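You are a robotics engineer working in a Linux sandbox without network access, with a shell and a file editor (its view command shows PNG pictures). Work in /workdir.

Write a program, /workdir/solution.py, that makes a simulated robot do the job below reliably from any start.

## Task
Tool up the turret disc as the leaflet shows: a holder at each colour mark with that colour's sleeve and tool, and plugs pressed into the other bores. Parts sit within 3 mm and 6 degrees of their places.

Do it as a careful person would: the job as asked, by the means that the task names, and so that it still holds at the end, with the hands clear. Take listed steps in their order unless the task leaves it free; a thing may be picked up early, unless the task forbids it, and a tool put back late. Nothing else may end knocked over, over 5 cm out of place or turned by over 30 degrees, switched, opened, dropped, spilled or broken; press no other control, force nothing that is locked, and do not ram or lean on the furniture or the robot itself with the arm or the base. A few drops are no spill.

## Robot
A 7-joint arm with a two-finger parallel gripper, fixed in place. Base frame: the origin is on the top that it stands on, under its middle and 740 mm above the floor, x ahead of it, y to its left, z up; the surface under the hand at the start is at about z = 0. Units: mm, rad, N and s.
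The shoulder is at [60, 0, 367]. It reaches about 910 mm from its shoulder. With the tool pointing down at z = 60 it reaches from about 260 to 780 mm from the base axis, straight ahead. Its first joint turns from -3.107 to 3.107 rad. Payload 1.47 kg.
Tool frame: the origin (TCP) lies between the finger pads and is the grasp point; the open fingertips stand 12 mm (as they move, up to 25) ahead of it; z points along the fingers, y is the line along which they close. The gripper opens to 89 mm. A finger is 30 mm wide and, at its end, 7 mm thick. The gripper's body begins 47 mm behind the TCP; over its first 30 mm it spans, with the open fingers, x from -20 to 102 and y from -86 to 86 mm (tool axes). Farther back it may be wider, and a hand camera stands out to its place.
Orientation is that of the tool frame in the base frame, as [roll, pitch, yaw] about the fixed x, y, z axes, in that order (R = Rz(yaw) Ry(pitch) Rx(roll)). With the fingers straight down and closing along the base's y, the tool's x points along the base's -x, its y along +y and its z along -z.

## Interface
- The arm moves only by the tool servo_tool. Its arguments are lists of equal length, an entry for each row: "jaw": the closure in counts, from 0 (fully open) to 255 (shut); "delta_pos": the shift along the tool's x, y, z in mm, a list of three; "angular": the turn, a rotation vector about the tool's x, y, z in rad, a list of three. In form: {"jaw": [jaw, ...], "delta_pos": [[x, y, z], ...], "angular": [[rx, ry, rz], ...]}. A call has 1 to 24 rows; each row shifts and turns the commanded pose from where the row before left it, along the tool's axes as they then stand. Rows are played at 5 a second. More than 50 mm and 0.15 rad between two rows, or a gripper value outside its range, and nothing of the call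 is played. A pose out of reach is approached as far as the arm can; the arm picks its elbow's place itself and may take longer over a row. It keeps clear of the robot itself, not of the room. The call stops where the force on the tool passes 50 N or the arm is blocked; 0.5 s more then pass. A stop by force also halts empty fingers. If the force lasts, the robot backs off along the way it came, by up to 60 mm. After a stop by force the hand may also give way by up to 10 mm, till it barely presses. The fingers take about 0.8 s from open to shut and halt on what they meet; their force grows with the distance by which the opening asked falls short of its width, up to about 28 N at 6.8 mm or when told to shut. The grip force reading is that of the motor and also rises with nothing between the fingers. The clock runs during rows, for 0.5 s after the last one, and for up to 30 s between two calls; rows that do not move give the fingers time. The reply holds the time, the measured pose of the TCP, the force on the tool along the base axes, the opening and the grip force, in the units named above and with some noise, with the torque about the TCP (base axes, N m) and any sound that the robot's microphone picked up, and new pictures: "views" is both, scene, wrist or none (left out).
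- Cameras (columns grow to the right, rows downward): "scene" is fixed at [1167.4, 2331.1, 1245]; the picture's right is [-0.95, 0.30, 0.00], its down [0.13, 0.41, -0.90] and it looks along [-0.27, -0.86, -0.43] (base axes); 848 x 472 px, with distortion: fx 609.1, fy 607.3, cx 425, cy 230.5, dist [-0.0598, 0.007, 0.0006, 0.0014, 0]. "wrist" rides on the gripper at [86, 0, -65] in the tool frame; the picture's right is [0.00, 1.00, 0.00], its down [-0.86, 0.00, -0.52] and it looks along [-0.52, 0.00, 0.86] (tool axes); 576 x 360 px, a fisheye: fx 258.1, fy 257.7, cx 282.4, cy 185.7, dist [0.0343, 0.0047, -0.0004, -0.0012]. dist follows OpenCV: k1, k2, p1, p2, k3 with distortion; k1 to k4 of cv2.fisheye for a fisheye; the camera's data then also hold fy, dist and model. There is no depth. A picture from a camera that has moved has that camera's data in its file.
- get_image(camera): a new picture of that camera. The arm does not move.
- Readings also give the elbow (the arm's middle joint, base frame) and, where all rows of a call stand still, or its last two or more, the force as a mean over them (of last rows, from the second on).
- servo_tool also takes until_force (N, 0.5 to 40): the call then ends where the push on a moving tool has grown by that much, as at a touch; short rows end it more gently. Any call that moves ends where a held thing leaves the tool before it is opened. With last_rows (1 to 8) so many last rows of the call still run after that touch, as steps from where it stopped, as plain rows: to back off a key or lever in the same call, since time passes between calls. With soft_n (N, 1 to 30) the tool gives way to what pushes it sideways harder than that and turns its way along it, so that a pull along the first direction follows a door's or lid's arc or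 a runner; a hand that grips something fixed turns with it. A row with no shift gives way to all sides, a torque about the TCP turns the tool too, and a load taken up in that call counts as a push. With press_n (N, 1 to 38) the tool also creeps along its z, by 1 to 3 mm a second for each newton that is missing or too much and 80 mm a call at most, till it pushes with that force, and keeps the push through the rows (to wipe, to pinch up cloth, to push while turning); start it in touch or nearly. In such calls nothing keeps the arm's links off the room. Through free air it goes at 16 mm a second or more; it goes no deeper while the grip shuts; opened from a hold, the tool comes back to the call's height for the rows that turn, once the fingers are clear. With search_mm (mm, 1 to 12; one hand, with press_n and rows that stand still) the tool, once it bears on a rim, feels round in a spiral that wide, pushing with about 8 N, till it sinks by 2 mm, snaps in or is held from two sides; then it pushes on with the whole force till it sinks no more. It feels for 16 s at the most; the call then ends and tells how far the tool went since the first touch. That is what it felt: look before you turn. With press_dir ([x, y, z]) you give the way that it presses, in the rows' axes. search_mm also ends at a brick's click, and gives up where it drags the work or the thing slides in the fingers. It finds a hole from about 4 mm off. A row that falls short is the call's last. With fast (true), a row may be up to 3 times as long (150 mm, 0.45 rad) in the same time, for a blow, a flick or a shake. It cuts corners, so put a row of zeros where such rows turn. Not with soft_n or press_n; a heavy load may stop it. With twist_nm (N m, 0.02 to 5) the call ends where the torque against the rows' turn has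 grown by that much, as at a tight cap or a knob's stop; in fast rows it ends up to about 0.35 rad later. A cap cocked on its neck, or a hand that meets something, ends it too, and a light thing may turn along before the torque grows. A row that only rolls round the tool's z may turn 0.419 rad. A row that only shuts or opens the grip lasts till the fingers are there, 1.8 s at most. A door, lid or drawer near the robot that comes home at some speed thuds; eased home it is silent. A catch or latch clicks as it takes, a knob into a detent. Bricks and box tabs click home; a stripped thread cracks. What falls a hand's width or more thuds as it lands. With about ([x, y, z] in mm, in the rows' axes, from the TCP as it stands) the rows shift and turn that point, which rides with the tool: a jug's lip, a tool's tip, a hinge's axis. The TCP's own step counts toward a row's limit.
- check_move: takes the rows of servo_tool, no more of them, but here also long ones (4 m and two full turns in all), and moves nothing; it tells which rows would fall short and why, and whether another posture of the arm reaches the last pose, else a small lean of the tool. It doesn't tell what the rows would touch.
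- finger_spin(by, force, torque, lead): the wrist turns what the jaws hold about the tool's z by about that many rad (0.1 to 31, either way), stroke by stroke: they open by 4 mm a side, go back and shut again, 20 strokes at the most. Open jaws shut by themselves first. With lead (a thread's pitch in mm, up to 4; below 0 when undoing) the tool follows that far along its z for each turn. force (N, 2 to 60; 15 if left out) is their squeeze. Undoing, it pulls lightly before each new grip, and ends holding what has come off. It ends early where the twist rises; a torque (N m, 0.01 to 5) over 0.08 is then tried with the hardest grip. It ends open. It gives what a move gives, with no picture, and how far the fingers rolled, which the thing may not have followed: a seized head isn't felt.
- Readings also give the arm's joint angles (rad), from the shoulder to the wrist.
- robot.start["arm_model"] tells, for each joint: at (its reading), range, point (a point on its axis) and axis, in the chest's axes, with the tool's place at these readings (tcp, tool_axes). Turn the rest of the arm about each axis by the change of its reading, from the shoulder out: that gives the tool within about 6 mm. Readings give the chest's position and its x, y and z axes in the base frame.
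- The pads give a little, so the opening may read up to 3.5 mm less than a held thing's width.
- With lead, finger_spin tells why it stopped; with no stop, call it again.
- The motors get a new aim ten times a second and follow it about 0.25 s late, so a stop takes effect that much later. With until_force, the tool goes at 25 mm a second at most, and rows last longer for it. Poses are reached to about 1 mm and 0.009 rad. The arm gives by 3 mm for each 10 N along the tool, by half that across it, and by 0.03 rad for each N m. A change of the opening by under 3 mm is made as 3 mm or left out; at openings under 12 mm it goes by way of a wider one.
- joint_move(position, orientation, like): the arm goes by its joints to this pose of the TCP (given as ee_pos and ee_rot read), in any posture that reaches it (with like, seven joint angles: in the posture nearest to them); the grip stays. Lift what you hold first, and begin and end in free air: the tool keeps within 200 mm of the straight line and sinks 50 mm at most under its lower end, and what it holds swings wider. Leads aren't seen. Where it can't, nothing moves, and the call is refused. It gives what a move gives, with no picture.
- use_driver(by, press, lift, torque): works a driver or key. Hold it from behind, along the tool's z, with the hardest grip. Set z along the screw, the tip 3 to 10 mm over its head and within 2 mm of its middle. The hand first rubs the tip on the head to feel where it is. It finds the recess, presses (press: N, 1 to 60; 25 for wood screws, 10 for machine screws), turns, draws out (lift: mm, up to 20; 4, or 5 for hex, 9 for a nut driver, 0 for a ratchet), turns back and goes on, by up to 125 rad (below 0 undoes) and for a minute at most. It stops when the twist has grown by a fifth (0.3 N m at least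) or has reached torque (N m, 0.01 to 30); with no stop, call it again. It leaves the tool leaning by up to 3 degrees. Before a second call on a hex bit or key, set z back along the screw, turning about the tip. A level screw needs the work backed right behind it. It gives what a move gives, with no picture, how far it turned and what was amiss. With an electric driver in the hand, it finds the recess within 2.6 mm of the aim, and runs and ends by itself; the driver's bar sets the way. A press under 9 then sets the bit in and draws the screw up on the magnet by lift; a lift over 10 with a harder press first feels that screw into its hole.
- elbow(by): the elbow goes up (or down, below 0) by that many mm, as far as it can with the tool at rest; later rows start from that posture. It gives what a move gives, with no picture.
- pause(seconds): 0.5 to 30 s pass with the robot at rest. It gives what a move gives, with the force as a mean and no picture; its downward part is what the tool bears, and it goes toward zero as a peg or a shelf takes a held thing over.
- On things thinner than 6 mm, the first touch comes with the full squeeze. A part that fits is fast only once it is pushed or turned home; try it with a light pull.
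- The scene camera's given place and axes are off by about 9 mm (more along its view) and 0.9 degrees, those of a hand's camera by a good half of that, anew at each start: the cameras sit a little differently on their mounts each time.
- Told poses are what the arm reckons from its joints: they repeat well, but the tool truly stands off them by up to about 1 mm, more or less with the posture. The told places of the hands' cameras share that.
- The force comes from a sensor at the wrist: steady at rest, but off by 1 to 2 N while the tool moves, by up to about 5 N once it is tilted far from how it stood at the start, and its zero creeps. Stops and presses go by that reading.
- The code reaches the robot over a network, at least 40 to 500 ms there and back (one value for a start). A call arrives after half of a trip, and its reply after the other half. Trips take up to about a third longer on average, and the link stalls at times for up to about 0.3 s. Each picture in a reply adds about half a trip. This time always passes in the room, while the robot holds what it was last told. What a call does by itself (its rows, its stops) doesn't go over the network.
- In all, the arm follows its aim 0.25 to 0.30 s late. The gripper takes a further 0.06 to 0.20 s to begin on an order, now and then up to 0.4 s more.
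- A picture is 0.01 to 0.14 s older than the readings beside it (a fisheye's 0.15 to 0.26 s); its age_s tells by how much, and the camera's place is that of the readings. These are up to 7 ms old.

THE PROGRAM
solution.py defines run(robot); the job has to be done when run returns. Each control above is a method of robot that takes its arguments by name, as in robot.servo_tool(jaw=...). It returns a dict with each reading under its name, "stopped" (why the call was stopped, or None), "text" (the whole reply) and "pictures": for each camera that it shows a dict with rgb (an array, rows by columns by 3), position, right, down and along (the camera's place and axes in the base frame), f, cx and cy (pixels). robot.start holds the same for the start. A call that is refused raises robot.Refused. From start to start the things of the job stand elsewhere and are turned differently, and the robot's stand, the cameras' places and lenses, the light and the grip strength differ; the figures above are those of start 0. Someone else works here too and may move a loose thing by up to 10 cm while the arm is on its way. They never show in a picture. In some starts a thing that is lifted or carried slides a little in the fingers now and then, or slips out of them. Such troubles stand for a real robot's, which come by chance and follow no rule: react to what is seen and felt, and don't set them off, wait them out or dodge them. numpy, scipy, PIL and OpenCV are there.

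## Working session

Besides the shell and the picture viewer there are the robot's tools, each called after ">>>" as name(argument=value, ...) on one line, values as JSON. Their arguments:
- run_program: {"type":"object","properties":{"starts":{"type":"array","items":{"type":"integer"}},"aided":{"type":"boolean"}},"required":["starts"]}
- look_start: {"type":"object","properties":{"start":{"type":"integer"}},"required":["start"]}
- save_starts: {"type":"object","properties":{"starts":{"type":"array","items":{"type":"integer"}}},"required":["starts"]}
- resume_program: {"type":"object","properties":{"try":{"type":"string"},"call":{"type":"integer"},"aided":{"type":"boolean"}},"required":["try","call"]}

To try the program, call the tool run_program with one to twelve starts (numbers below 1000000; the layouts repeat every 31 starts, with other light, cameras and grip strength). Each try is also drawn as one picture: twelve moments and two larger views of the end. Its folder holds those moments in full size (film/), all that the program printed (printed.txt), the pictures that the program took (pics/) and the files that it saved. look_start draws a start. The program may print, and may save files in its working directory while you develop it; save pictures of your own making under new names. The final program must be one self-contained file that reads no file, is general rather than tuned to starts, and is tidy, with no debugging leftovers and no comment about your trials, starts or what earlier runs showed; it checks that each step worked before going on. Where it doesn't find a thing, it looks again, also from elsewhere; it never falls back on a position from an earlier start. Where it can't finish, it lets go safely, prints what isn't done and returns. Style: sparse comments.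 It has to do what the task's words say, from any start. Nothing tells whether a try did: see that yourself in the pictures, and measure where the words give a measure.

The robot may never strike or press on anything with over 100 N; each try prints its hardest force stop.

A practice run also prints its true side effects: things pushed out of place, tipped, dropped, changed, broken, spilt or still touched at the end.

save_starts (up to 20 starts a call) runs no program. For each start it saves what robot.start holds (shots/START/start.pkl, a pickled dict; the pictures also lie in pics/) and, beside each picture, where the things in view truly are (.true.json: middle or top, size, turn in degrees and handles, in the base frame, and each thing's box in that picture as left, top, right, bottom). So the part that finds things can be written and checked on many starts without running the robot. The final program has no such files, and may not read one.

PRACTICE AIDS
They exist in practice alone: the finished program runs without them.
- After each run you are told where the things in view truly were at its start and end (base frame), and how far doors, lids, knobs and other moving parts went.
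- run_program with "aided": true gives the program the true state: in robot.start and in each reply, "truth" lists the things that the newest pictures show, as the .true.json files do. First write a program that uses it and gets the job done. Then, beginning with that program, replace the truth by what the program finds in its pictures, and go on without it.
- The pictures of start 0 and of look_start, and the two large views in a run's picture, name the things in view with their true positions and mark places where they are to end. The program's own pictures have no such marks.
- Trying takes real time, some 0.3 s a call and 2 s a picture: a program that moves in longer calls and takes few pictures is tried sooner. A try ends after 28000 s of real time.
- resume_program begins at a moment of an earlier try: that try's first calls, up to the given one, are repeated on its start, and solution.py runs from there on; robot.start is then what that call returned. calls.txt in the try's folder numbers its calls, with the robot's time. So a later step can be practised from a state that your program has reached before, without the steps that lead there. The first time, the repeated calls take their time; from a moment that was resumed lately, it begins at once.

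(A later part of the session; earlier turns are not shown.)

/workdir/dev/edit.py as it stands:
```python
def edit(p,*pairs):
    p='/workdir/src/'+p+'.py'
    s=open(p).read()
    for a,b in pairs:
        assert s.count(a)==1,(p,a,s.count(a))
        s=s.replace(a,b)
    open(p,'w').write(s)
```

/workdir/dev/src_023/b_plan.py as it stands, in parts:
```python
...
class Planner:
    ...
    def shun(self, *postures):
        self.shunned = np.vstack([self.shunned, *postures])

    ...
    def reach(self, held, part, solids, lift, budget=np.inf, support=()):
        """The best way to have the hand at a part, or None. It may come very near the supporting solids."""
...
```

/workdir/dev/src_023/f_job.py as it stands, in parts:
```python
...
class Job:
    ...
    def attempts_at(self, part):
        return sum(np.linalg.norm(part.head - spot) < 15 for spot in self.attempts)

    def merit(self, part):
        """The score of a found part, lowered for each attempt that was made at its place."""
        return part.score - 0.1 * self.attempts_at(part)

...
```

```bash
cd /workdir; sed -n 220,600p src/f_job.py
```

```text
    def plan_put(self, held, target, step, budget=np.inf, taken=None):
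        if step is None:
            return self.planner.reach(held, target.moved(UP, np.eye(3)), self.solids(taken), 6, budget)
        socket, kind, short = self.socket(step), target.kind, shortfall(held)
        support = solids_of(socket) if socket else self.body[:4]
        solids = [solid for solid in self.solids(taken, *socket) if solid not in support]
        depth = kind.mouth_z - kind.seat_z - short
        if depth < 0.45 * (depth + short):
            return None
        return self.planner.reach(held, target.moved(short * UP, np.eye(3)), solids, depth + ENTRY_GAP, budget, support)

    def plan_move(self, part, targets, step, budget):
        """The cheapest grasp that serves both to pick a part up and to put it at one of the targets."""
        solids, best = self.solids(part), None
        lift = lift_for(part, solids)
        for grasp in grasps_for(part.kind) + (grasps_for(part.kind, True) if step is None else []):
            if grasp.cost > budget - 3:
                continue
            pick = self.planner.reach(grasp.held, part, solids, lift, budget - grasp.cost - 1)
            for target in targets if pick else ():
                put = self.plan_put(grasp.held, target, step, budget - grasp.cost - pick.cost, part)
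                if put:
                    budget = grasp.cost + pick.cost + put.cost
                    best = Move(part, grasp.held, pick, target, put, budget)
                    break
        return best

    def shoves(self, part):
        """Points of a part and straight pushes on them that would take it into the open, the best first."""
        solids, length, points, found = self.solids(part) + STAND, part.kind.length, part.points(), []
        shoves = np.array([0 * UP] + [far * way for way in heading(np.arange(24) * np.pi / 12) for far in (45, 70, 95)])
        for offset in (0, 0.35, -0.35) if part.kind.group == 'tool' else (0,):
            spot = part.at((0.5 + offset) * length)
            spot[2] = max(spot[2] - part.kind.radius, points[:, 2].min(), 0)
            follows = (1 / 12 + offset * ((points - part.foot) @ part.axis / length - 0.5)) / (1 / 12 + offset ** 2)
            shares = np.outer(np.linspace(0.1, 1, 10), follows).reshape(-1, 1)
            gap = clearance(np.tile(points, (10, 1)) + shares * shoves[:, None], solids, 3)
            room = clearance(spot + shoves[:, None] + np.outer([10, 80, 150], UP), solids, 10, [45, 80, 110])
            room -= 0.3 * np.maximum(np.linalg.norm(spot + shoves - self.pivot, axis=1) - 640, 0)
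            merit = room + 4 * gap - 0.1 * np.linalg.norm(shoves, axis=1) - 20 * abs(offset)
            useful = (gap > -4) & (room > room[0] + 5) & self.well_on_bench(spot + shoves, 70)
            found += [(merit[k], spot, shoves[k]) for k in np.flatnonzero(useful)]
        return [entry[1:] for entry in sorted(found, key=lambda entry: -entry[0])]

    def well_on_bench(self, spots, margin):
        return inside(self.bench, spots[..., None, :] + margin * heading(np.arange(8) * np.pi / 4)).all(-1)

    def resting_places(self, kind):
        """Poses in which a part can be left on a free patch of the bench: standing, if it can, and lying."""
        spots = ground(self.pivot, 600, 30).reshape(-1, 3)
        radius = np.linalg.norm(spots - self.pivot, axis=1)
        room = clearance(spots[:, None] + 10 * UP, self.solids() + STAND, 130)
        merit = np.where(self.well_on_bench(spots, 110) & (radius > 280), room - 0.2 * np.abs(radius - 450), -np.inf)
        standing, lying = [], []
        for _ in range(2):
            spot = spots[merit.argmax()]
            merit[np.linalg.norm(spots - spot, axis=1) < 120] = -np.inf
            standing += [Part(kind, spot)] * (kind.group != 'tool')
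            for axis in heading(self.bearing(spot) + np.radians([180, 90, -90])):
                lying.append(Part(kind, spot + (kind.radius + 3) * UP - kind.length / 2 * axis, axis))
        return standing, lying

    # ------------------------------------------------------------ handling

    def travel(self, goal):
        for _ in range(3):
            for joints in self.planner.route(self.arm.joints, goal, self.arm.width, self.held, self.solids()):
                try:
                    if not self.arm.swing(joints):
                        break
                finally:
                    self.expect_held()
            else:
                return
        raise NoWay('the arm does not keep to its way')

    def go_to(self, position, reach):
        self.travel(self.arm.kin.inverse(position, reach.rotation, reach.joints[None], 20, 0)[0][0])

    def creep(self, position, rotation=None, force=8, tolerance=2.5):
        self.arm.slide(position, rotation, 5, until_force=force)
        self.expect_held()
        self.arm.expect_at(position, tolerance)

    def expect_held(self):
        if self.held is not None and abs(self.arm.width + 1 - self.held.kind.girth) > 4.5:
            kind, self.held = self.held.kind, None
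            raise Trouble(f'the {kind.name} is not in the fingers')

    def confirm(self, part, view):
        """Brings the place of a loose part up to date. One that was found there thrice needs no confirming."""
        if in_sight(part.top, view.eye, self.screens(part)):
            seen, attempts = refit(part, [view], self.screens(part)), self.attempts_at(part)
            near = np.linalg.norm(seen.head - part.head) < 6 and angle_between(seen.axis, part.axis) < 0.25
            if near and seen.score > (part.kind.sure - 0.27 if attempts < 2 else 0.28):
                part.foot, part.axis = seen.foot, seen.axis
            elif attempts < 3:
                raise Trouble(f'the {part.kind.name} is not where it was')

    def peek_at(self, part):
        """Checks on a part from a place where nothing hides it."""
        for view in self.views_from([sum(self.around(part.top, (220, 270, 330), part), [])]):
            self.confirm(part, view)

    def expect_neighbours(self, part, view):
        for other in self.loose:
            if other is not part and other.kind.group != 'tool' and np.linalg.norm(other.head - part.head) < 230:
                paint, count = paint_of(other, [view], self.screens(other))
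                if count and paint < 0.04:
                    raise Trouble(f'a {other.kind.name} is not where it was')

    def pick(self, move):
        arm, reach, part = self.arm, move.pick, move.part
        hover = reach.position + BACK_OFF * reach.out
        self.attempts.append(part.head)
        if not in_sight(part.top, hover + reach.rotation @ self.eye, self.screens(part)):
            self.peek_at(part)
        self.go_to(hover, reach)
        arm.open_to(reach.width)
        view = self.look()
        self.confirm(part, view)
        if self.setbacks < 2:
            self.expect_neighbours(part, view)
        position, rotation = nearest_pose(move.held, part, reach.rotation)
        try:
            arm.slide(position + (BACK_OFF - 6) * reach.out, rotation)
            self.creep(position, rotation, 6)
            self.confirm(part, self.look())
            if abs((part.head - arm.position) @ arm.rotation[:, 1]) > 1:
                arm.settle(*nearest_pose(move.held, part, rotation))
            arm.open_to(0)
            held = in_tool(part, arm.position, arm.rotation)
            self.held = Part(move.held.kind, held.foot * [1, 0, 1], unit(held.axis * [1, 0, 1]))
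            self.loose.remove(part)
            self.creep(arm.position + reach.lift * UP, force=20, tolerance=5)
        except Trouble:
            self.loose += [part] * (part not in self.loose)
            self.leave(reach)
            raise
        self.creep(arm.position + BACK_OFF * reach.away, force=12, tolerance=8)

    def leave(self, reach):
        self.held = None
        self.arm.open_to(reach.width)
        self.creep(self.arm.position + BACK_OFF * reach.out, force=12, tolerance=15)

    def measure_held(self, slides):
        view = self.look()
        self.expect_held()
        seen = held_in_view(view, self.held, slides)
        if seen.score > 0.3:
            self.held = seen
        return view

    def carry(self, move, step):
        """Brings the held part over its target, planning anew where it has slid in the fingers."""
        planned, reach = move.held, move.put
        for _ in range(4):
            self.go_to(reach.position + reach.lift * UP + BACK_OFF * reach.away, reach)
            view = self.measure_held((-3, 0, 3, 6, 10, 14, 18, 23))
            if np.linalg.norm(self.held.head - planned.head) < 2.5 and angle_between(self.held.axis, planned.axis) < 0.07:
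                return reach, view
            planned, reach = self.held, self.plan_put(self.held, move.target, step)
            if reach is None:
                break
        raise Trouble(f'the {move.part.kind.name} sits badly in the fingers')

    def aim(self, step, view, gap):
        """The pose of the hand that holds the part a gap above its bore."""
        kind, bore = step
        mouth = self.disc.spot(bore, z=kind.mouth_z)
        mouth = mouth + drift_in_view(view, self.disc, self.seated, self.screens(), mouth)
        return nearest_pose(self.held, Part(kind, mouth + gap * UP), self.arm.rotation)

    def insert(self, step, view):
        arm, kind = self.arm, step[0]
        self.creep(*self.aim(step, view, ENTRY_GAP), force=6)
        position, rotation = self.aim(step, self.measure_held((-3, 0, 3)), 4)
        arm.settle(position, rotation)
        level, short = position[2] - 4, shortfall(self.held)
        depth = kind.mouth_z - kind.seat_z - short
        enough = min(depth - 2.5, 3 if kind is PLUG else 11)
        for attempt in range(4):
            arm.slide(np.array([*arm.position[:2], level - depth - 3 * (short == 0)]), step=2.5, until_force=9)
            self.expect_held()
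            sunk = level - arm.position[2]
            if sunk > enough or attempt == 3:
                break
            if sunk < 3:
                arm.press(10, 3, search_mm=4)
            else:
                arm.stand(5, soft_n=2)
        if sunk > enough and (attempt > 0 or kind is not PLUG and sunk < depth - 2.5):
            seen = self.look_for_lodged(self.seat(step))
            sunk = kind.mouth_z - seen.foot[2] + 2 if seen else 0
        if sunk <= enough:
            arm.slide(np.array([*arm.position[:2], level + 2 * ENTRY_GAP]), step=5)
            raise Trouble(f'the {kind.name} does not go in')
        if kind is PLUG and short == 0:
            arm.press(18, 5)

    def press_home(self, part, seat):
        """Presses on a part with the shut fingertips, and tells how far it then stands proud."""
        arm = self.arm
        pushed = Part(part.kind, (tip_reach(0) + part.kind.length) * UP, -UP)
        reach = self.planner.reach(pushed, seat, self.solids(part), 15)
        if reach is None:
            raise Trouble(f'there is no room to press on the {part.kind.name}')
        self.go_to(reach.position + BACK_OFF * UP, reach)
        arm.open_to(0)
        arm.slide(reach.position - 3 * UP, reach.rotation, 4, until_force=5)
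        arm.press(28 if part.kind is PLUG else 12, 6)
        proud = arm.position[2] - reach.position[2]
        arm.slide(reach.position + BACK_OFF * UP, step=10)
        return proud

    def look_for_lodged(self, seat):
        view, screens = self.look(), self.solids() + STAND
        drift = drift_in_view(view, self.disc, self.seated, self.screens() + seat.solids(), seat.head)
        part = find_lodged(seat.moved(drift, np.eye(3)), [view], screens)
        return part and part.moved(-drift, np.eye(3))

    def secure(self, step, part):
        """Makes sure that a part which stands in its bore is home."""
        seat = self.seat(step)
        if part and (seat.kind is PLUG or part.foot[2] > seat.foot[2] + 2.5):
            self.loose.append(part)
            self.presses[step] += 1
            proud = self.press_home(part, seat)
            self.loose.remove(part)
            part = self.look_for_lodged(seat)
            if part and (proud > 2 or part.foot[2] > seat.foot[2] + 4):
                self.loose.append(part)
                raise Trouble(f'the {seat.kind.name} does not go home')
        if part is None:
            self.loose.append(seat)
            raise Trouble(f'the {seat.kind.name} is not in its place')
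        self.seated[step] = seat

    def set_down(self, move):
        reach, _ = self.carry(move, None)
        position, rotation = nearest_pose(self.held, move.target, self.arm.rotation)
        self.creep(position + ENTRY_GAP * UP, rotation)
        self.arm.slide(position - 3 * UP, step=1.5, until_force=3)
        self.leave(reach)
        self.loose.append(move.target)

    def put_aside(self):
        standing, lying = self.resting_places(self.held.kind)
        for target in standing + lying:
            reach = self.plan_put(self.held, target, None)
            if reach:
                return self.set_down(Move(target, self.held, reach, target, reach, 0))
        raise Trouble(f'there is no place for the {self.held.kind.name}')

    def fit(self, step, move):
        kind, seat = step[0], self.seat(step)
        try:
            self.pick(move)
            reach, view = self.carry(move, step)
            self.insert(step, view)
        except NoWay:
            self.planner.shun(move.pick.joints if self.held is None else move.put.joints)
            raise
        self.leave(reach)
        self.secure(step, seat.moved(5 * UP, np.eye(3)) if kind is PLUG else self.look_for_lodged(seat))

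    def shift(self, part):
        """Takes a part to a free patch of the bench, and tells whether there was a way."""
        for targets in filter(None, self.resting_places(part.kind)):
            move = self.plan_move(part, targets, None, 45)
            if move:
                self.pick(move)
                self.set_down(move)
                if not move.target.upright:
                    self.survey()
                return True
        return False

    def nudge(self, part):
        """Pushes a part toward the open, and tells whether there was a way."""
        for spot, shove in self.shoves(part):
            reach = self.planner.stroke(part, spot, shove, self.solids(part))
            if reach:
                self.push(part, shove, reach)
                self.survey()
                return True
        return False

    def push(self, part, shove, reach):
        arm, planned = self.arm, part.head
        self.attempts.append(planned)
        self.peek_at(part)
        start = reach.position + (part.head - planned) @ unit(shove) * unit(shove)
        self.go_to(reach.position + BACK_OFF * reach.out, reach)
        arm.open_to(0)
        try:
            self.creep(start, reach.rotation, 5)
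            for share in (0.5, 1):
                arm.slide(start + share * shove, step=2, until_force=6)
                if arm.stopped:
                    break
            arm.slide(arm.position - 4 * unit(shove))
        finally:
            self.leave(reach)

    def advance(self):
        """Fits a part of the group whose turn it is, or else makes one easier to grip."""
        group = self.undone()[0][0].group
        steps = sorted((step for step in self.undone() if step[0].group == group), key=lambda step: self.tries[step] // 2)
        parts = sorted((part for part in self.loose if part.kind.group == group), key=lambda part: not part.upright)
        if not parts:
            raise Trouble(f'no {steps[0][0].name} is to be seen')
        for step, part in product(steps, parts):
            seat = self.seat(step)
            in_bore = part.upright and np.hypot(*(part.foot - seat.foot)[:2]) < 4 and part.foot[2] < seat.kind.mouth_z - 2
            if part.kind == seat.kind and in_bore and self.presses[step] < 2:
                self.loose.remove(part)
                return self.secure(step, part)
        for step in steps:
            move = None
            for part in [part for part in parts if part.kind == step[0]]:
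                move = self.plan_move(part, [self.seat(step)], step, move.cost - 1 if move else 26) or move
            if move:
                self.tries[step] += 1
                self.presses[step] = 0
                return self.fit(step, move)
        neighbours = sorted((other for other in self.loose if other not in parts and other.upright),
                            key=lambda other: np.linalg.norm(other.head - parts[0].head))
        neighbours = [other for other in neighbours if np.linalg.norm((other.head - parts[0].head)[:2]) < 110]
        if not (any(map(self.shift, parts)) or any(map(self.nudge, parts)) or any(map(self.shift, neighbours))):
            self.attempts += [part.head for part in parts]
            raise Trouble(f'the {parts[0].kind.name} cannot be reached where it is')

    def recover(self, look):
        for _ in range(3):
            try:
                if self.held is not None:
                    self.put_aside()
                return self.survey() if look else None
            except Trouble as why:
                print(f'Trying again: {why}.')
                look = True
        raise Trouble('the bench cannot be put in order')

    def work(self):
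        self.explore()
        most = 0
        while self.undone():
            if self.setbacks >= PATIENCE:
                raise Trouble(f'the {self.undone()[0][0].name} could not be fitted')
            try:
                self.advance()
                if not self.undone():
                    self.review(self.disc_views())
            except Trouble as why:
                print(f'Trying again: {why}.')
                self.recover(look=self.setbacks > 1 or not isinstance(why, NoWay))
            self.setbacks = 0 if len(self.seated) > most else self.setbacks + 1
            most = max(most, len(self.seated))

    def stand_clear(self):
        if self.held is not None:
            self.put_aside()
        if self.disc is not None:
            self.views_from(self.ring([self.bearing(self.disc.pose)], 370, 420, 15))


def run(robot):
    job = Job(robot)
    for stage in (job.work, job.stand_clear):
        try:
            stage()
        except (Trouble, robot.Refused) as why:
            print(f'Stopped: {why}.')
    if job.steps and not job.undone():
        print('The disc is tooled up.')
    else:
        print('Not done:', ', '.join(f'{kind.name} in bore {bore + 1}' for kind, bore in job.undone()) or 'all steps')
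```

```bash
cd /workdir; grep -n "shun" -B1 -A5 src/b_plan.py | head -60; cat src/c_arm.py; grep -v "^        \(held\|put \)" runs/023_start219/log.txt | cut -c1-170 | sed -n 1,10p; grep -n "!!\|stop:\|^.\{12\}loose\|SEARCH\|PUSH" runs/023_start219/log.txt | cut -c1-150 | head -70
```

```text
106-    def __init__(self, kinematics):
107:        self.kin, self.shunned = kinematics, np.zeros((0, 7))
108-
109:    def shun(self, *postures):
110:        self.shunned = np.vstack([self.shunned, *postures])
111-
112-    def arm_room(self, q, solids):
113-        centres, radii = self.kin.balls(q)
114-        own = np.minimum(clearance(centres[:, 8:], COLUMN, radius=radii[8:] - 10), self.kin.own_room(q))
115-        return np.minimum(clearance(centres, solids + STAND + [BENCH], radius=radii), own)
--
128-        room = self.arm_room(q, solids)
129:        failures = (np.abs(q[:, None] - self.shunned).max(2) < 0.4).sum(1)
130-        cost = np.where(ok & (room > 3), self.kin.strain(q) + 0.5 * crowding(room) + 3 * failures, np.inf).reshape(n, k)
131-        return q.reshape(n, k, 7)[np.arange(n), cost.argmin(1)], cost.min(1)
132-
133-    def clearest(self, position, rotation, ways, width, solids, held=None, left=None):
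134-        """The clearest of some straight ways, which are in order of preference, and the room along it."""


# ---------------------------------------------------------------- moving

class Arm:
    def __init__(self, robot):
        self.robot, self.jaw = robot, 0
        self.kin = Kinematics(robot.start)
        self.note(robot.start)

    def note(self, reply):
        self.reply, self.stopped, self.width = reply, reply.get('stopped'), reply['width']
        self.position, self.joints = np.array(reply['ee_pos'], float), np.array(reply['joint angles'], float)
        self.rotation = Rotation.from_euler('xyz', reply['ee_rot']).as_matrix()
        self.force = np.array(reply.get('mean force') or reply['contact_force'], float)

    def rows_to(self, position, rotation, step):
        twist = turn_of(self.rotation.T @ rotation)
        n = int(max(np.linalg.norm(position - self.position) / step, np.linalg.norm(twist) / 0.12)) + 1
        n = min(n, 24)
        frames = self.rotation @ turn(np.outer(np.arange(n) / n, twist))
        shifts = (position - self.position) / n @ frames
        return dict(jaw=[self.jaw] * n, delta_pos=shifts.tolist(), angular=[(twist / n).tolist()] * n)

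    def slide(self, position, rotation=None, step=20, **options):
        rows = self.rows_to(position, self.rotation if rotation is None else rotation, step)
        self.note(self.robot.servo_tool(**rows, views='none', **options))

    def settle(self, position, rotation):
        for _ in range(3):
            self.slide(position, rotation, 8, until_force=12)
            if self.stopped or np.linalg.norm(position - self.position) < 0.5:
                return

    def stand(self, rows=2, views='none', **options):
        still = [[0, 0, 0]] * rows
        self.note(self.robot.servo_tool(jaw=[self.jaw] * rows, delta_pos=still, angular=still, views=views, **options))

    def press(self, force, rows, direction=-UP, **options):
        self.stand(rows, press_n=force, press_dir=(direction @ self.rotation).tolist(), **options)

    def open_to(self, width):
        self.jaw = int(np.clip(round((88.8 - width) / 0.348), 0, 255))
        self.stand(3)

    def jump(self, joints):
        """A joint move; tells whether it was taken."""
        position, rotation = (a[0] for a in self.kin.forward(joints[None])[:2])
        try:
            self.note(self.robot.joint_move(position=position.tolist(), orientation=roll_pitch_yaw(rotation), like=joints.tolist()))
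        except self.robot.Refused:
            return False
        return True

    def swing(self, goal):
        """Follows the straight joint path, and tells whether the arm has kept to it."""
        start, done = self.joints, 0.0
        stride = 1 / (int(np.abs((goal - start) * [1, 1, 1, 1, 1, 1, 0.5]).max() / 0.8) + 1)
        while done < 0.999:
            ends = dict.fromkeys(np.minimum(done + stride * np.array([1, 0.7, 1.4, 0.45, 2, 0.25, 3]), 1))
            end = next((end for end in ends if self.jump(start + end * (goal - start))), None)
            done = min(done + 0.25 * stride, 1) if end is None else end
            joints = start + done * (goal - start)
            position, rotation = (a[0] for a in self.kin.forward(joints[None])[:2])
            if end is None:
                self.slide(position, rotation)
            self.expect_at(position, 8)
            if np.abs(self.joints - joints).max() > 0.45:
                return False
        return True

    def expect_at(self, position, tolerance):
        if np.linalg.norm(position - self.position) > tolerance:
            raise Trouble('the hand met something on its way') if self.stopped else NoWay('the arm fell short')
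  42   72.2 loose 256s 15/15 views 16 v15
  42   72.2 explored 456s [ 500.9 -169.2   -1.6] [ -3.5  -5.9 -12.3] [-0.3 -0.1  0.3]
  42   72.2 == STEP blanking plug 1
  42   72.2 pick  blanking plug f[579.9  -9.2   0. ] a[0. 0. 1.] s1.06 
        pick yaw -0 tz [ 0.  0. -1.] w 42 lift 6 c 0.1 q [-0.   0.7  0.   2.  -0.   0.4 -0. ] out [0. 0. 1.] away [0. 0. 1.] 
  47  110.2   refit v16 blanking plug [0.2 0.2 0. ] ang 0.0 1.01
  50  114.5   refit v17 blanking plug [ 0.2 -0.1  0. ] ang 0.0 0.93
  56  124.8   held v18 dfoot [ 0.   0.1 -0.6] dhead [-0.   0.1 -0.6] ang 0.2 0.81 w 28.1 0s
  56  124.8   drift v18 [ 0.1  0.1 -0.3]
  58  128.6   held v19 dfoot [-0.1  0.1  0. ] dhead [-0.1  0.1  0. ] ang -0.1 0.93 w 28.1 0s
1:  42   72.2 loose 256s 15/15 views 16 v15
14:  62  133.2     stop: stopped in row 7: the force on the tool changed by as much as was asked; the commanded pose now lies on the ro [] [ 449.4 -22
17:  68  146.0     stop: stopped in row 14: the force on the tool changed by as much as was asked; the commanded pose now lies on the r [] [ 449.1 -22
34:  88  178.1     stop: stopped in row 8: the force on the tool changed by as much as was asked; the commanded pose now lies on the ro [] [ 448.8 -11
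37:  94  190.7     stop: stopped in row 14: the force on the tool changed by as much as was asked; the commanded pose now lies on the r [] [ 448.6 -11
49: 103  204.4     stop: stopped in row 10: the force on the tool changed by as much as was asked; the commanded pose now lies on the r [] [ 691.1 -12
51: 103  204.4   !! expect_at the hand met something on its way
52: 105  208.4   !! pick the hand met something on its way
53: 105  208.4   !! fit the hand met something on its way
56: 145  268.1 loose 3s 13/13 views 15 v41
63: 151  282.2     stop: stopped in row 10: the force on the tool changed by as much as was asked; the commanded pose now lies on the r [] [ 691.3 -12
65: 151  282.2   !! expect_at the hand met something on its way
66: 153  286.2   !! pick the hand met something on its way
67: 153  286.2   !! fit the hand met something on its way
70: 193  346.2 loose 3s 13/13 views 15 v57
77: 199  360.4     stop: stopped in row 10: the force on the tool changed by as much as was asked; the commanded pose now lies on the r [] [ 691.4 -12
79: 199  360.4   !! expect_at the hand met something on its way
80: 201  364.3   !! pick the hand met something on its way
81: 201  364.3   !! fit the hand met something on its way
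84: 241  427.9 loose 3s 13/13 views 15 v73
91: 247  442.0     stop: stopped in row 10: the force on the tool changed by as much as was asked; the commanded pose now lies on the r [] [ 691.1 -11
93: 247  442.0   !! expect_at the hand met something on its way
94: 249  445.9   !! pick the hand met something on its way
95: 249  445.9   !! fit the hand met something on its way
98: 289  510.0 loose 2s 13/13 views 15 v89
105: 295  523.7     stop: stopped in row 10: the force on the tool changed by as much as was asked; the commanded pose now lies on the r [] [ 690.8 -1
107: 295  523.7   !! expect_at the hand met something on its way
108: 297  527.6   !! pick the hand met something on its way
109: 297  527.6   !! fit the hand met something on its way
112: 337  589.8 loose 4s 13/13 views 15 v105
119: 343  604.0     stop: stopped in row 10: the force on the tool changed by as much as was asked; the commanded pose now lies on the r [] [ 691.6 -1
121: 343  604.0   !! expect_at the hand met something on its way
122: 345  608.0   !! pick the hand met something on its way
123: 345  608.0   !! fit the hand met something on its way
126: 385  670.2 loose 3s 13/13 views 15 v121
133: 391  684.2     stop: stopped in row 10: the force on the tool changed by as much as was asked; the commanded pose now lies on the r [] [ 691.3 -1
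135: 391  684.2   !! expect_at the hand met something on its way
136: 393  688.1   !! pick the hand met something on its way
137: 393  688.1   !! fit the hand met something on its way
140: 433  750.6 loose 3s 13/13 views 15 v137
141: 488  837.3   SEARCH 19
142: 488  837.3 loose 107s 13/13 views 34 v156 
145: 503  891.6 loose 36s 13/13 views 39 v161 
159: 529  963.4     stop: stopped in row 13: the force on the tool changed by as much as was asked; the commanded pose now lies on the r [] [ 553.3 -2
174: 549 1026.7     stop: stopped in row 8: the force on the tool changed by as much as was asked; the commanded pose now lies on the ro [] [  59.7 -4
180: 589 1117.2 loose 14s 12/12 views 15 v184
186: 626 1204.5 loose 46s 12/12 views 15 v199 
188: 626 1204.5 loose 50s 12/12 views 15 v199 
197: 630 1241.1   !! pick the blanking plug is not where it was
198: 630 1241.1   !! fit the blanking plug is not where it was
201: 668 1299.9 loose 34s 12/12 views 15 v215
202: 668 1299.9 loose 34s 12/12 views 15 v215
211: 677 1345.1   !! pick the blanking plug is not where it was
212: 677 1345.1   !! fit the blanking plug is not where it was
215: 715 1406.2 loose 29s 12/12 views 15 v232
216: 715 1406.2 loose 30s 12/12 views 15 v232
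222: 752 1490.4 loose 41s 12/12 views 15 v247
223: 752 1490.4 loose 42s 12/12 views 15 v247
229: 789 1577.4 loose 29s 12/12 views 15 v262
235: 826 1670.5 loose 35s 12/12 views 15 v277 
237: 840 1722.2 loose 32s 12/12 views 20 v282 
239: 840 1722.2 loose 32s 12/12 views 20 v282 
249: 851 1770.7   !! pick the blanking plug is not in the fingers
250: 851 1770.7   !! fit the blanking plug is not in the fingers
253: 890 1829.8 loose 49s 12/12 views 15 v299 
255: 890 1829.8 loose 50s 12/12 views 15 v299 
262: 927 1917.6 loose 32s 12/12 views 15 v314
```

```bash
cd /workdir/dev; cat > e2.py <<'E'
from edit import edit
edit('f_job',
('''        """The score of a found part, lowered for each attempt that was made at its place."""
        return part.score - 0.1 * self.attempts_at(part)''','''        """The score of a found part, lowered by the attempts that were made at its place."""
        return part.score - 0.1 * min(self.attempts_at(part), 4)'''),
('''            self.loose += [part] * (part not in self.loose)
''','''            self.loose += [part] * (part not in self.loose)
            self.planner.shun(reach.joints)
'''))
E
python e2.py; cat build.sh; sed -n 1,165p ../src/a_model.py; sed -n 240,384p ../src/a_model.py
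```

```text
#!/bin/sh
cd /workdir; cat src/a_model.py src/b_plan.py src/c_arm.py src/d_see.py src/e_find.py src/f_job.py > solution.py
[ "$1" = final ] || cat dev/hook.py >> solution.py
python3 -m py_compile solution.py && wc -l solution.py
"""Tools up the turret disc in the leaflet's order: plugs, holders, sleeves, tools."""
from collections import Counter
from dataclasses import dataclass, field, replace
from functools import lru_cache
from itertools import product

import cv2
import numpy as np
from scipy.ndimage import gaussian_filter1d
from scipy.optimize import least_squares
from scipy.sparse.csgraph import dijkstra
from scipy.spatial.transform import Rotation

UP = np.array([0.0, 0.0, 1.0])
BACK_OFF = 52.0


class Trouble(Exception):
    pass


class NoWay(Trouble):
    """The arm can't get somewhere, but nothing has been disturbed."""


# ---------------------------------------------------------------- geometry

def unit(v):
    v = np.asarray(v, float)
    return v / np.maximum(np.linalg.norm(v, axis=-1, keepdims=True), 1e-9)


def heading(angle):
    angle = np.asarray(angle, float)
    return np.stack([np.cos(angle), np.sin(angle), np.zeros_like(angle)], -1)


def wrap(angle):
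    return (angle + np.pi) % (2 * np.pi) - np.pi


def turn(vector):
    return Rotation.from_rotvec(vector).as_matrix()


def turn_of(matrix):
    return Rotation.from_matrix(matrix).as_rotvec()


def roll_pitch_yaw(matrix):
    yaw = float(np.arctan2(matrix[1, 0], matrix[0, 0]))
    rest = turn(-yaw * UP) @ matrix
    return [float(np.arctan2(-rest[1, 2], rest[1, 1])), float(np.arctan2(-rest[2, 0], rest[0, 0])), yaw]


def angle_between(a, b):
    return np.arccos(np.clip(np.dot(a, b), -1, 1))


def frame_about(axis):
    x = unit(np.cross(UP, axis)) if abs(axis[2]) < 0.9 else unit(np.cross([0, 1, 0], axis))
    return np.column_stack([x, np.cross(axis, x), axis])


def hand_down(yaw, lean=0.0):
    x = heading(yaw)
    return np.column_stack([x, np.cross(-UP, x), -UP]) @ turn([0, lean, 0])


class Solid:
    """A box, or a cylinder about its third axis."""

    def __init__(self, centre, axes, half, round_=False, margin=0.0):
        self.centre, self.axes = np.asarray(centre, float), np.asarray(axes, float)
        self.half, self.round, self.margin = np.asarray(half, float), round_, margin
        self.extent = np.abs(self.axes) @ self.half + margin

    def distance(self, points):
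        q = (points - self.centre) @ self.axes
        if self.round:
            d = np.stack([np.hypot(q[..., 0], q[..., 1]) - self.half[0], np.abs(q[..., 2]) - self.half[2]])
        else:
            d = np.moveaxis(np.abs(q) - self.half, -1, 0)
        return np.sqrt((np.maximum(d, 0) ** 2).sum(0)) + np.minimum(d.max(0), 0) - self.margin

    def hides(self, points, eye, inset=1.5):
        o, half = (eye - self.centre) @ self.axes, self.half - inset
        d = (points - eye) @ self.axes + 1e-9
        t0, t1 = (-half - o) / d, (half - o) / d
        near, far = np.minimum(t0, t1).max(-1), np.maximum(t0, t1).min(-1)
        if self.round:
            a, b = (d[..., :2] ** 2).sum(-1), d[..., :2] @ o[:2]
            root = np.sqrt(np.maximum(b * b - a * (o[:2] @ o[:2] - half[0] ** 2), 0))
            near, far = np.maximum(near, (-b - root) / a), np.minimum(far, (-b + root) / a)
        return np.maximum(near, 0) < np.minimum(far, 1)


def block(x, y, yaw, half_x, half_y, z0, z1, margin=0.0):
    return Solid([x, y, (z0 + z1) / 2], turn(yaw * UP), [half_x, half_y, (z1 - z0) / 2], margin=margin)


def rod(foot, axis, s0, s1, radius, margin=0.0):
    centre = np.asarray(foot, float) + axis * (s0 + s1) / 2
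    return Solid(centre, frame_about(axis), [radius, radius, (s1 - s0) / 2], True, margin)


def clearance(points, solids, cap=30.0, radius=0.0):
    """Least distance, up to cap, from each set of points (n, m, 3) to the solids."""
    flat = points.reshape(-1, 3)
    columns = np.ascontiguousarray(flat.T)
    low, high = columns.min(1), columns.max(1)
    radius = np.broadcast_to(radius, points.shape[:2]).ravel()
    reach = cap + radius.max()
    best = np.full(len(flat), cap, float)
    for solid in solids:
        lo, hi = solid.centre - solid.extent - reach, solid.centre + solid.extent + reach
        if (hi < low).any() or (lo > high).any():
            continue
        near = np.flatnonzero((columns[2] < hi[2]) & (columns[0] > lo[0]) & (columns[0] < hi[0])
                              & (columns[1] > lo[1]) & (columns[1] < hi[1]))
        best[near] = np.minimum(best[near], solid.distance(flat[near]) - radius[near])
    return best.reshape(points.shape[:2]).min(1)


# ---------------------------------------------------------------- parts and fixtures

@dataclass(frozen=True)
class Kind:
    name: str
    group: str
    colour: str
    sections: tuple     # (from, to, radius) along the axis, starting at the foot
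    painted: tuple      # the stretch that bears the colour
    grip: tuple = field(compare=False)      # the stretch that the pads may hold
    bore: float
    mouth_z: float
    seat_z: float
    sure: float         # a fit to the pictures with this score is beyond doubt

    @property
    def length(self):
        return self.sections[-1][1]

    @property
    def radius(self):
        return self.sections[-1][2]

    @property
    def girth(self):
        return 2 * max(r for s0, _, r in self.sections if s0 < self.grip[1])

    @property
    def middle(self):
        return sum(self.painted) / 2


def sleeve_kind(colour, bore):
    return Kind(colour + ' sleeve', 'sleeve', colour, ((0, 28, 10), (28, 38, 14)), (28, 38), (28, 38), bore, 102, 74, 0.8)


def tool_kind(name, colour, length, radius, mouth_z):
    band = 36.7 if colour == 'white' else 44
    return Kind(name, 'tool', colour, ((0, length, radius),), (band, band + 16), (46, length - 5), 0, mouth_z, 72, 0.55)



def leaflet_solids(x, y, yaw, prop_half=130):
    axes, edge = leaflet_axes(yaw), np.array([x, y, 0])
    face = Solid(edge + axes @ [0, LEAFLET_HEIGHT / 2, -3], axes, [LEAFLET_HALF, LEAFLET_HEIGHT / 2, 3], margin=4)
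    props = [block(*(edge + heading(yaw) * (front + 195) / 2)[:2], yaw, (195 - front) / 2, half, 0, top, 1)
             for front, half, top in ((3, 206, 3), (30, prop_half, 50), (56, prop_half, 100), (111, prop_half, 195))]
    return [face] + props


BENCH = block(0, 0, 0, 3000, 3000, -100, 0)
STAND = [block(0, 43, 0, 135.5, 171, 75, 100, 3), rod([0, 0, 0], UP, 0, 80, 122), rod([-105, 165, 0], UP, 100, 900, 35)]
COLUMN = [rod([60, 0, 0], UP, 100, 420, 61, 3), block(0, 0, 0, 45, 25, 100, 150)]


# ---------------------------------------------------------------- hand and arm

def tip_reach(width):
    return np.sqrt(55 ** 2 - (width / 2 - 9) ** 2) - 29.9


FINGER_PIECES = 12


def hand_pieces(width):
    """The hand as pieces of two four-cornered ends each, in the tool frame."""
    def slab(x0, x1, y0, y1, z):
        return [(x0, y0, z), (x1, y0, z), (x1, y1, z), (x0, y1, z)]

    def link(a, b, half_x, half):
        side = unit([a[1] - b[1], b[0] - a[0]]) * half
        return [[(x, *(np.array(end) + s * side)) for x, s in ((-half_x, -1), (half_x, -1), (half_x, 1), (-half_x, 1))]
                for end in (a, b)]

    d, t = width / 2, tip_reach(width)
    swing = 0.701 - np.arcsin((d - 9) / 55)
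    elbow = (35 + 47 * np.cos(swing) - 18 * np.sin(swing), -91 + 47 * np.sin(swing) + 18 * np.cos(swing))
    finger = [[slab(-15, 15, d, d + 7, t), slab(-15, 15, d, d + 7, t - 42)],
              [slab(-11, 11, d + 7, d + 15, t - 10), slab(-11, 11, d + 7, d + 15, t - 42)],
              [slab(-14, 14, d + 4, d + 19, t - 41), slab(-14, 14, d + 4, d + 19, t - 54)],
              link((d + 11, t - 48), (20, -76), 14, 6), link((d + 13, t - 46), elbow, 6, 7), link(elbow, (35, -91), 6, 7)]
    camera = ((91, -100), (109, -87.5), (96, -67), (77, -80))
    bracket = ((34, -129), (88, -96), (82, -86), (30, -119))
    body = [[slab(-24, 24, -40, 40, -47), slab(-37, 37, -25, 25, -148)],
            [slab(-20, 20, -54, 54, -47), slab(-27, 27, -49, 49, -148)],
            [slab(-57, -28, -16, 16, -84), slab(-57, -28, -16, 16, -122)],
            [[(x, y, z) for x, z in camera] for y in (-12.5, 12.5)],
            [[(x, y, z) for x, z in bracket] for y in (-5, 5)]]
    finger = np.array(finger, float)
    return np.concatenate([finger, finger * [1, -1, 1], np.array(body, float)])


def surface_points(piece, spacing):
    near, far = piece
    faces = [near, far] + [[near[k], near[k - 1], far[k - 1], far[k]] for k in range(4)]
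    points = []
    for a, b, c, d in faces:
        u = np.linspace(0, 1, int(np.linalg.norm(b - a) / spacing) + 2)[:, None, None]
        v = np.linspace(0, 1, int(np.linalg.norm(d - a) / spacing) + 2)[None, :, None]
        points.append(((a * (1 - u) + b * u) * (1 - v) + (d * (1 - u) + c * u) * v).reshape(-1, 3))
    return np.unique(np.concatenate(points).round(2), axis=0)


@lru_cache(None)
def hand_points(width, spacing):
    return np.concatenate([surface_points(piece, spacing) for piece in hand_pieces(width)])


def placed(points, positions, rotations):
    return points @ np.swapaxes(rotations, -1, -2) + positions[..., None, :]


class Kinematics:
    def __init__(self, start):
        model, chest = start['arm_model'], np.array(start['chest position'])
        self.zero = np.array(model['at'])
        self.low, self.high = np.array(model['range']).T
        self.points, self.axes = np.array(model['point']) + chest, unit(model['axis'])
        self.tcp = np.array(model['tcp']) + chest
        self.tool = Rotation.from_matrix(np.array(model['tool_axes']).T).as_matrix()
        self.cross = np.cross(np.eye(3), self.axes[:, None])
        self.slack = np.array([0.3, 0.3, 0.4, 0.2, 0.4, 0.4, 0.6])

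    def forward(self, q):
        R, shift, points, axes = np.tile(np.eye(3), (len(q), 1, 1)), 0.0, [], []
        for k, K in enumerate(self.cross):
            points.append(R @ self.points[k] + shift)
            axes.append(R @ self.axes[k])
            a = (q[:, k] - self.zero[k])[:, None, None]
            R = R @ (np.eye(3) + np.sin(a) * K + (1 - np.cos(a)) * (K @ K))
            shift = points[-1] - R @ self.points[k]
        return R @ self.tcp + shift, R @ self.tool, np.stack(points, 1), np.stack(axes, 1)

    def inverse(self, position, rotation, q, steps=40, relax=0.1):
        """Joint angles near q for the poses; relax draws them off the limits and the elbow upward."""
        q = np.array(q, float)
        for step in range(steps):
            tcp, R, points, axes = self.forward(q)
            error = np.hstack([(position - tcp) / 300, turn_of(rotation @ np.swapaxes(R, 1, 2))])
            Jt = np.concatenate([np.cross(axes, tcp[:, None] - points) / 300, axes], 2)
            J = np.swapaxes(Jt, 1, 2)
            Jt = Jt * np.clip(np.minimum(q - self.low, self.high - q) / 0.3 - 0.13, 0.003, 1)[..., None]
            drift = np.maximum(self.low + self.slack - q, 0) - np.maximum(q - self.high + self.slack, 0)
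            drift = (3 * drift - q * [0, 0, 1, 0, 0, 0, 0]) * (relax if step < steps - 8 else 0)
            rest = error[..., None] - J @ drift[..., None]
            move = (Jt @ np.linalg.solve(J @ Jt + 2e-5 * np.eye(6), rest))[..., 0] + drift
            move *= np.minimum(1, 0.4 / (np.abs(move).max(1, keepdims=True) + 1e-9))
            q = np.clip(q + move, self.low + 0.04, self.high - 0.04)
        return q, np.linalg.norm(error, axis=1) < 0.002

    def seeds(self, position, rotation):
        """First guesses, (n, k, 7): the plain posture, elbow to either side, wrist turned over."""
        bearing = np.arctan2(position[:, 1], position[:, 0] - self.points[0, 0])
        shapes = np.array([[0, 0, 0, 2.2, 0, 1.0, 0], [0.9, -0.6, -0.9, 2.5, -0.6, 1.0, 0], [-0.9, -0.6, 0.9, 2.5, 0.6, 1.0, 0],
                           [0.3, -0.3, -0.3, 2.7, 2.6, -0.5, 0], [-0.3, -0.3, 0.3, 2.7, -2.6, -0.5, 0]])
        q = np.tile(shapes, (len(position), 1, 1))
        q[..., 0] = np.clip(q[..., 0] + bearing[:, None], self.low[0], self.high[0])
        R = self.forward(q.reshape(-1, 7))[1].reshape(len(q), -1, 3, 3)
        relative = np.swapaxes(R, 2, 3) @ rotation[:, None]
        q[..., 6] = np.arctan2(relative[..., 1, 0] - relative[..., 0, 1], relative[..., 0, 0] + relative[..., 1, 1])
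        return q

    def strain(self, q):
        near_limit = np.maximum(1 - np.minimum(q - self.low, self.high - q) / self.slack, 0)
        slump = np.maximum(q[:, 1] + 0.4 * q[:, 3] - 2.1, 0)
        return 0.6 * np.abs(q[:, 2]) + 0.7 * np.abs(q[:, 4]) + 0.1 * q[:, 6] ** 2 + 2 * near_limit.sum(1) + 10 * slump

    def lock(self, q):
        """The cost of having shoulder and wrist straight at once, where small moves swing the joints far."""
        return 10 * np.abs(np.sin(q[:, 3])) * np.maximum(1 - np.hypot(q[:, 1], q[:, 5]) / 0.2, 0)

    def balls(self, q):
        """Balls that cover the arm from the elbow to the hand, and their radii."""
        tcp, R, points, axes = self.forward(q)
        elbow, wrist, side = points[:, 3], points[:, 5], axes[:, 5]
        bend = wrist - 250 * axes[:, 4]
        centres = [elbow + 45 * axes[:, 3], elbow - 45 * axes[:, 3], bend, (2 * bend + wrist) / 3, (bend + 2 * wrist) / 3,
                   wrist, wrist + 20 * side, wrist - 50 * side, points[:, 6], tcp - 215 * R[..., 2], tcp - 175 * R[..., 2]]
        return np.stack(centres, 1), np.array([68, 68, 60, 55, 55, 50, 48, 48, 48, 45, 48.0])

    def own_room(self, q):
        """The gap between the wrist and the arm's own shoulder and column."""
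        points, axes = self.forward(q)[2:]
        wrist = [points[:, 5] + s * axes[:, 5] - t * axes[:, 4] for s, t in ((-52, 0), (-23, 0), (6, 0), (-14, 40))]
        trunk = [points[:, 1] + s * axes[:, 1] - t * UP for s, t in ((0, 0), (35, 0), (70, 0), (100, 0), (0, 110), (0, 150))]
        return np.linalg.norm(np.array(wrist)[:, None] - np.array(trunk), axis=3).min((0, 1)) - 126
```

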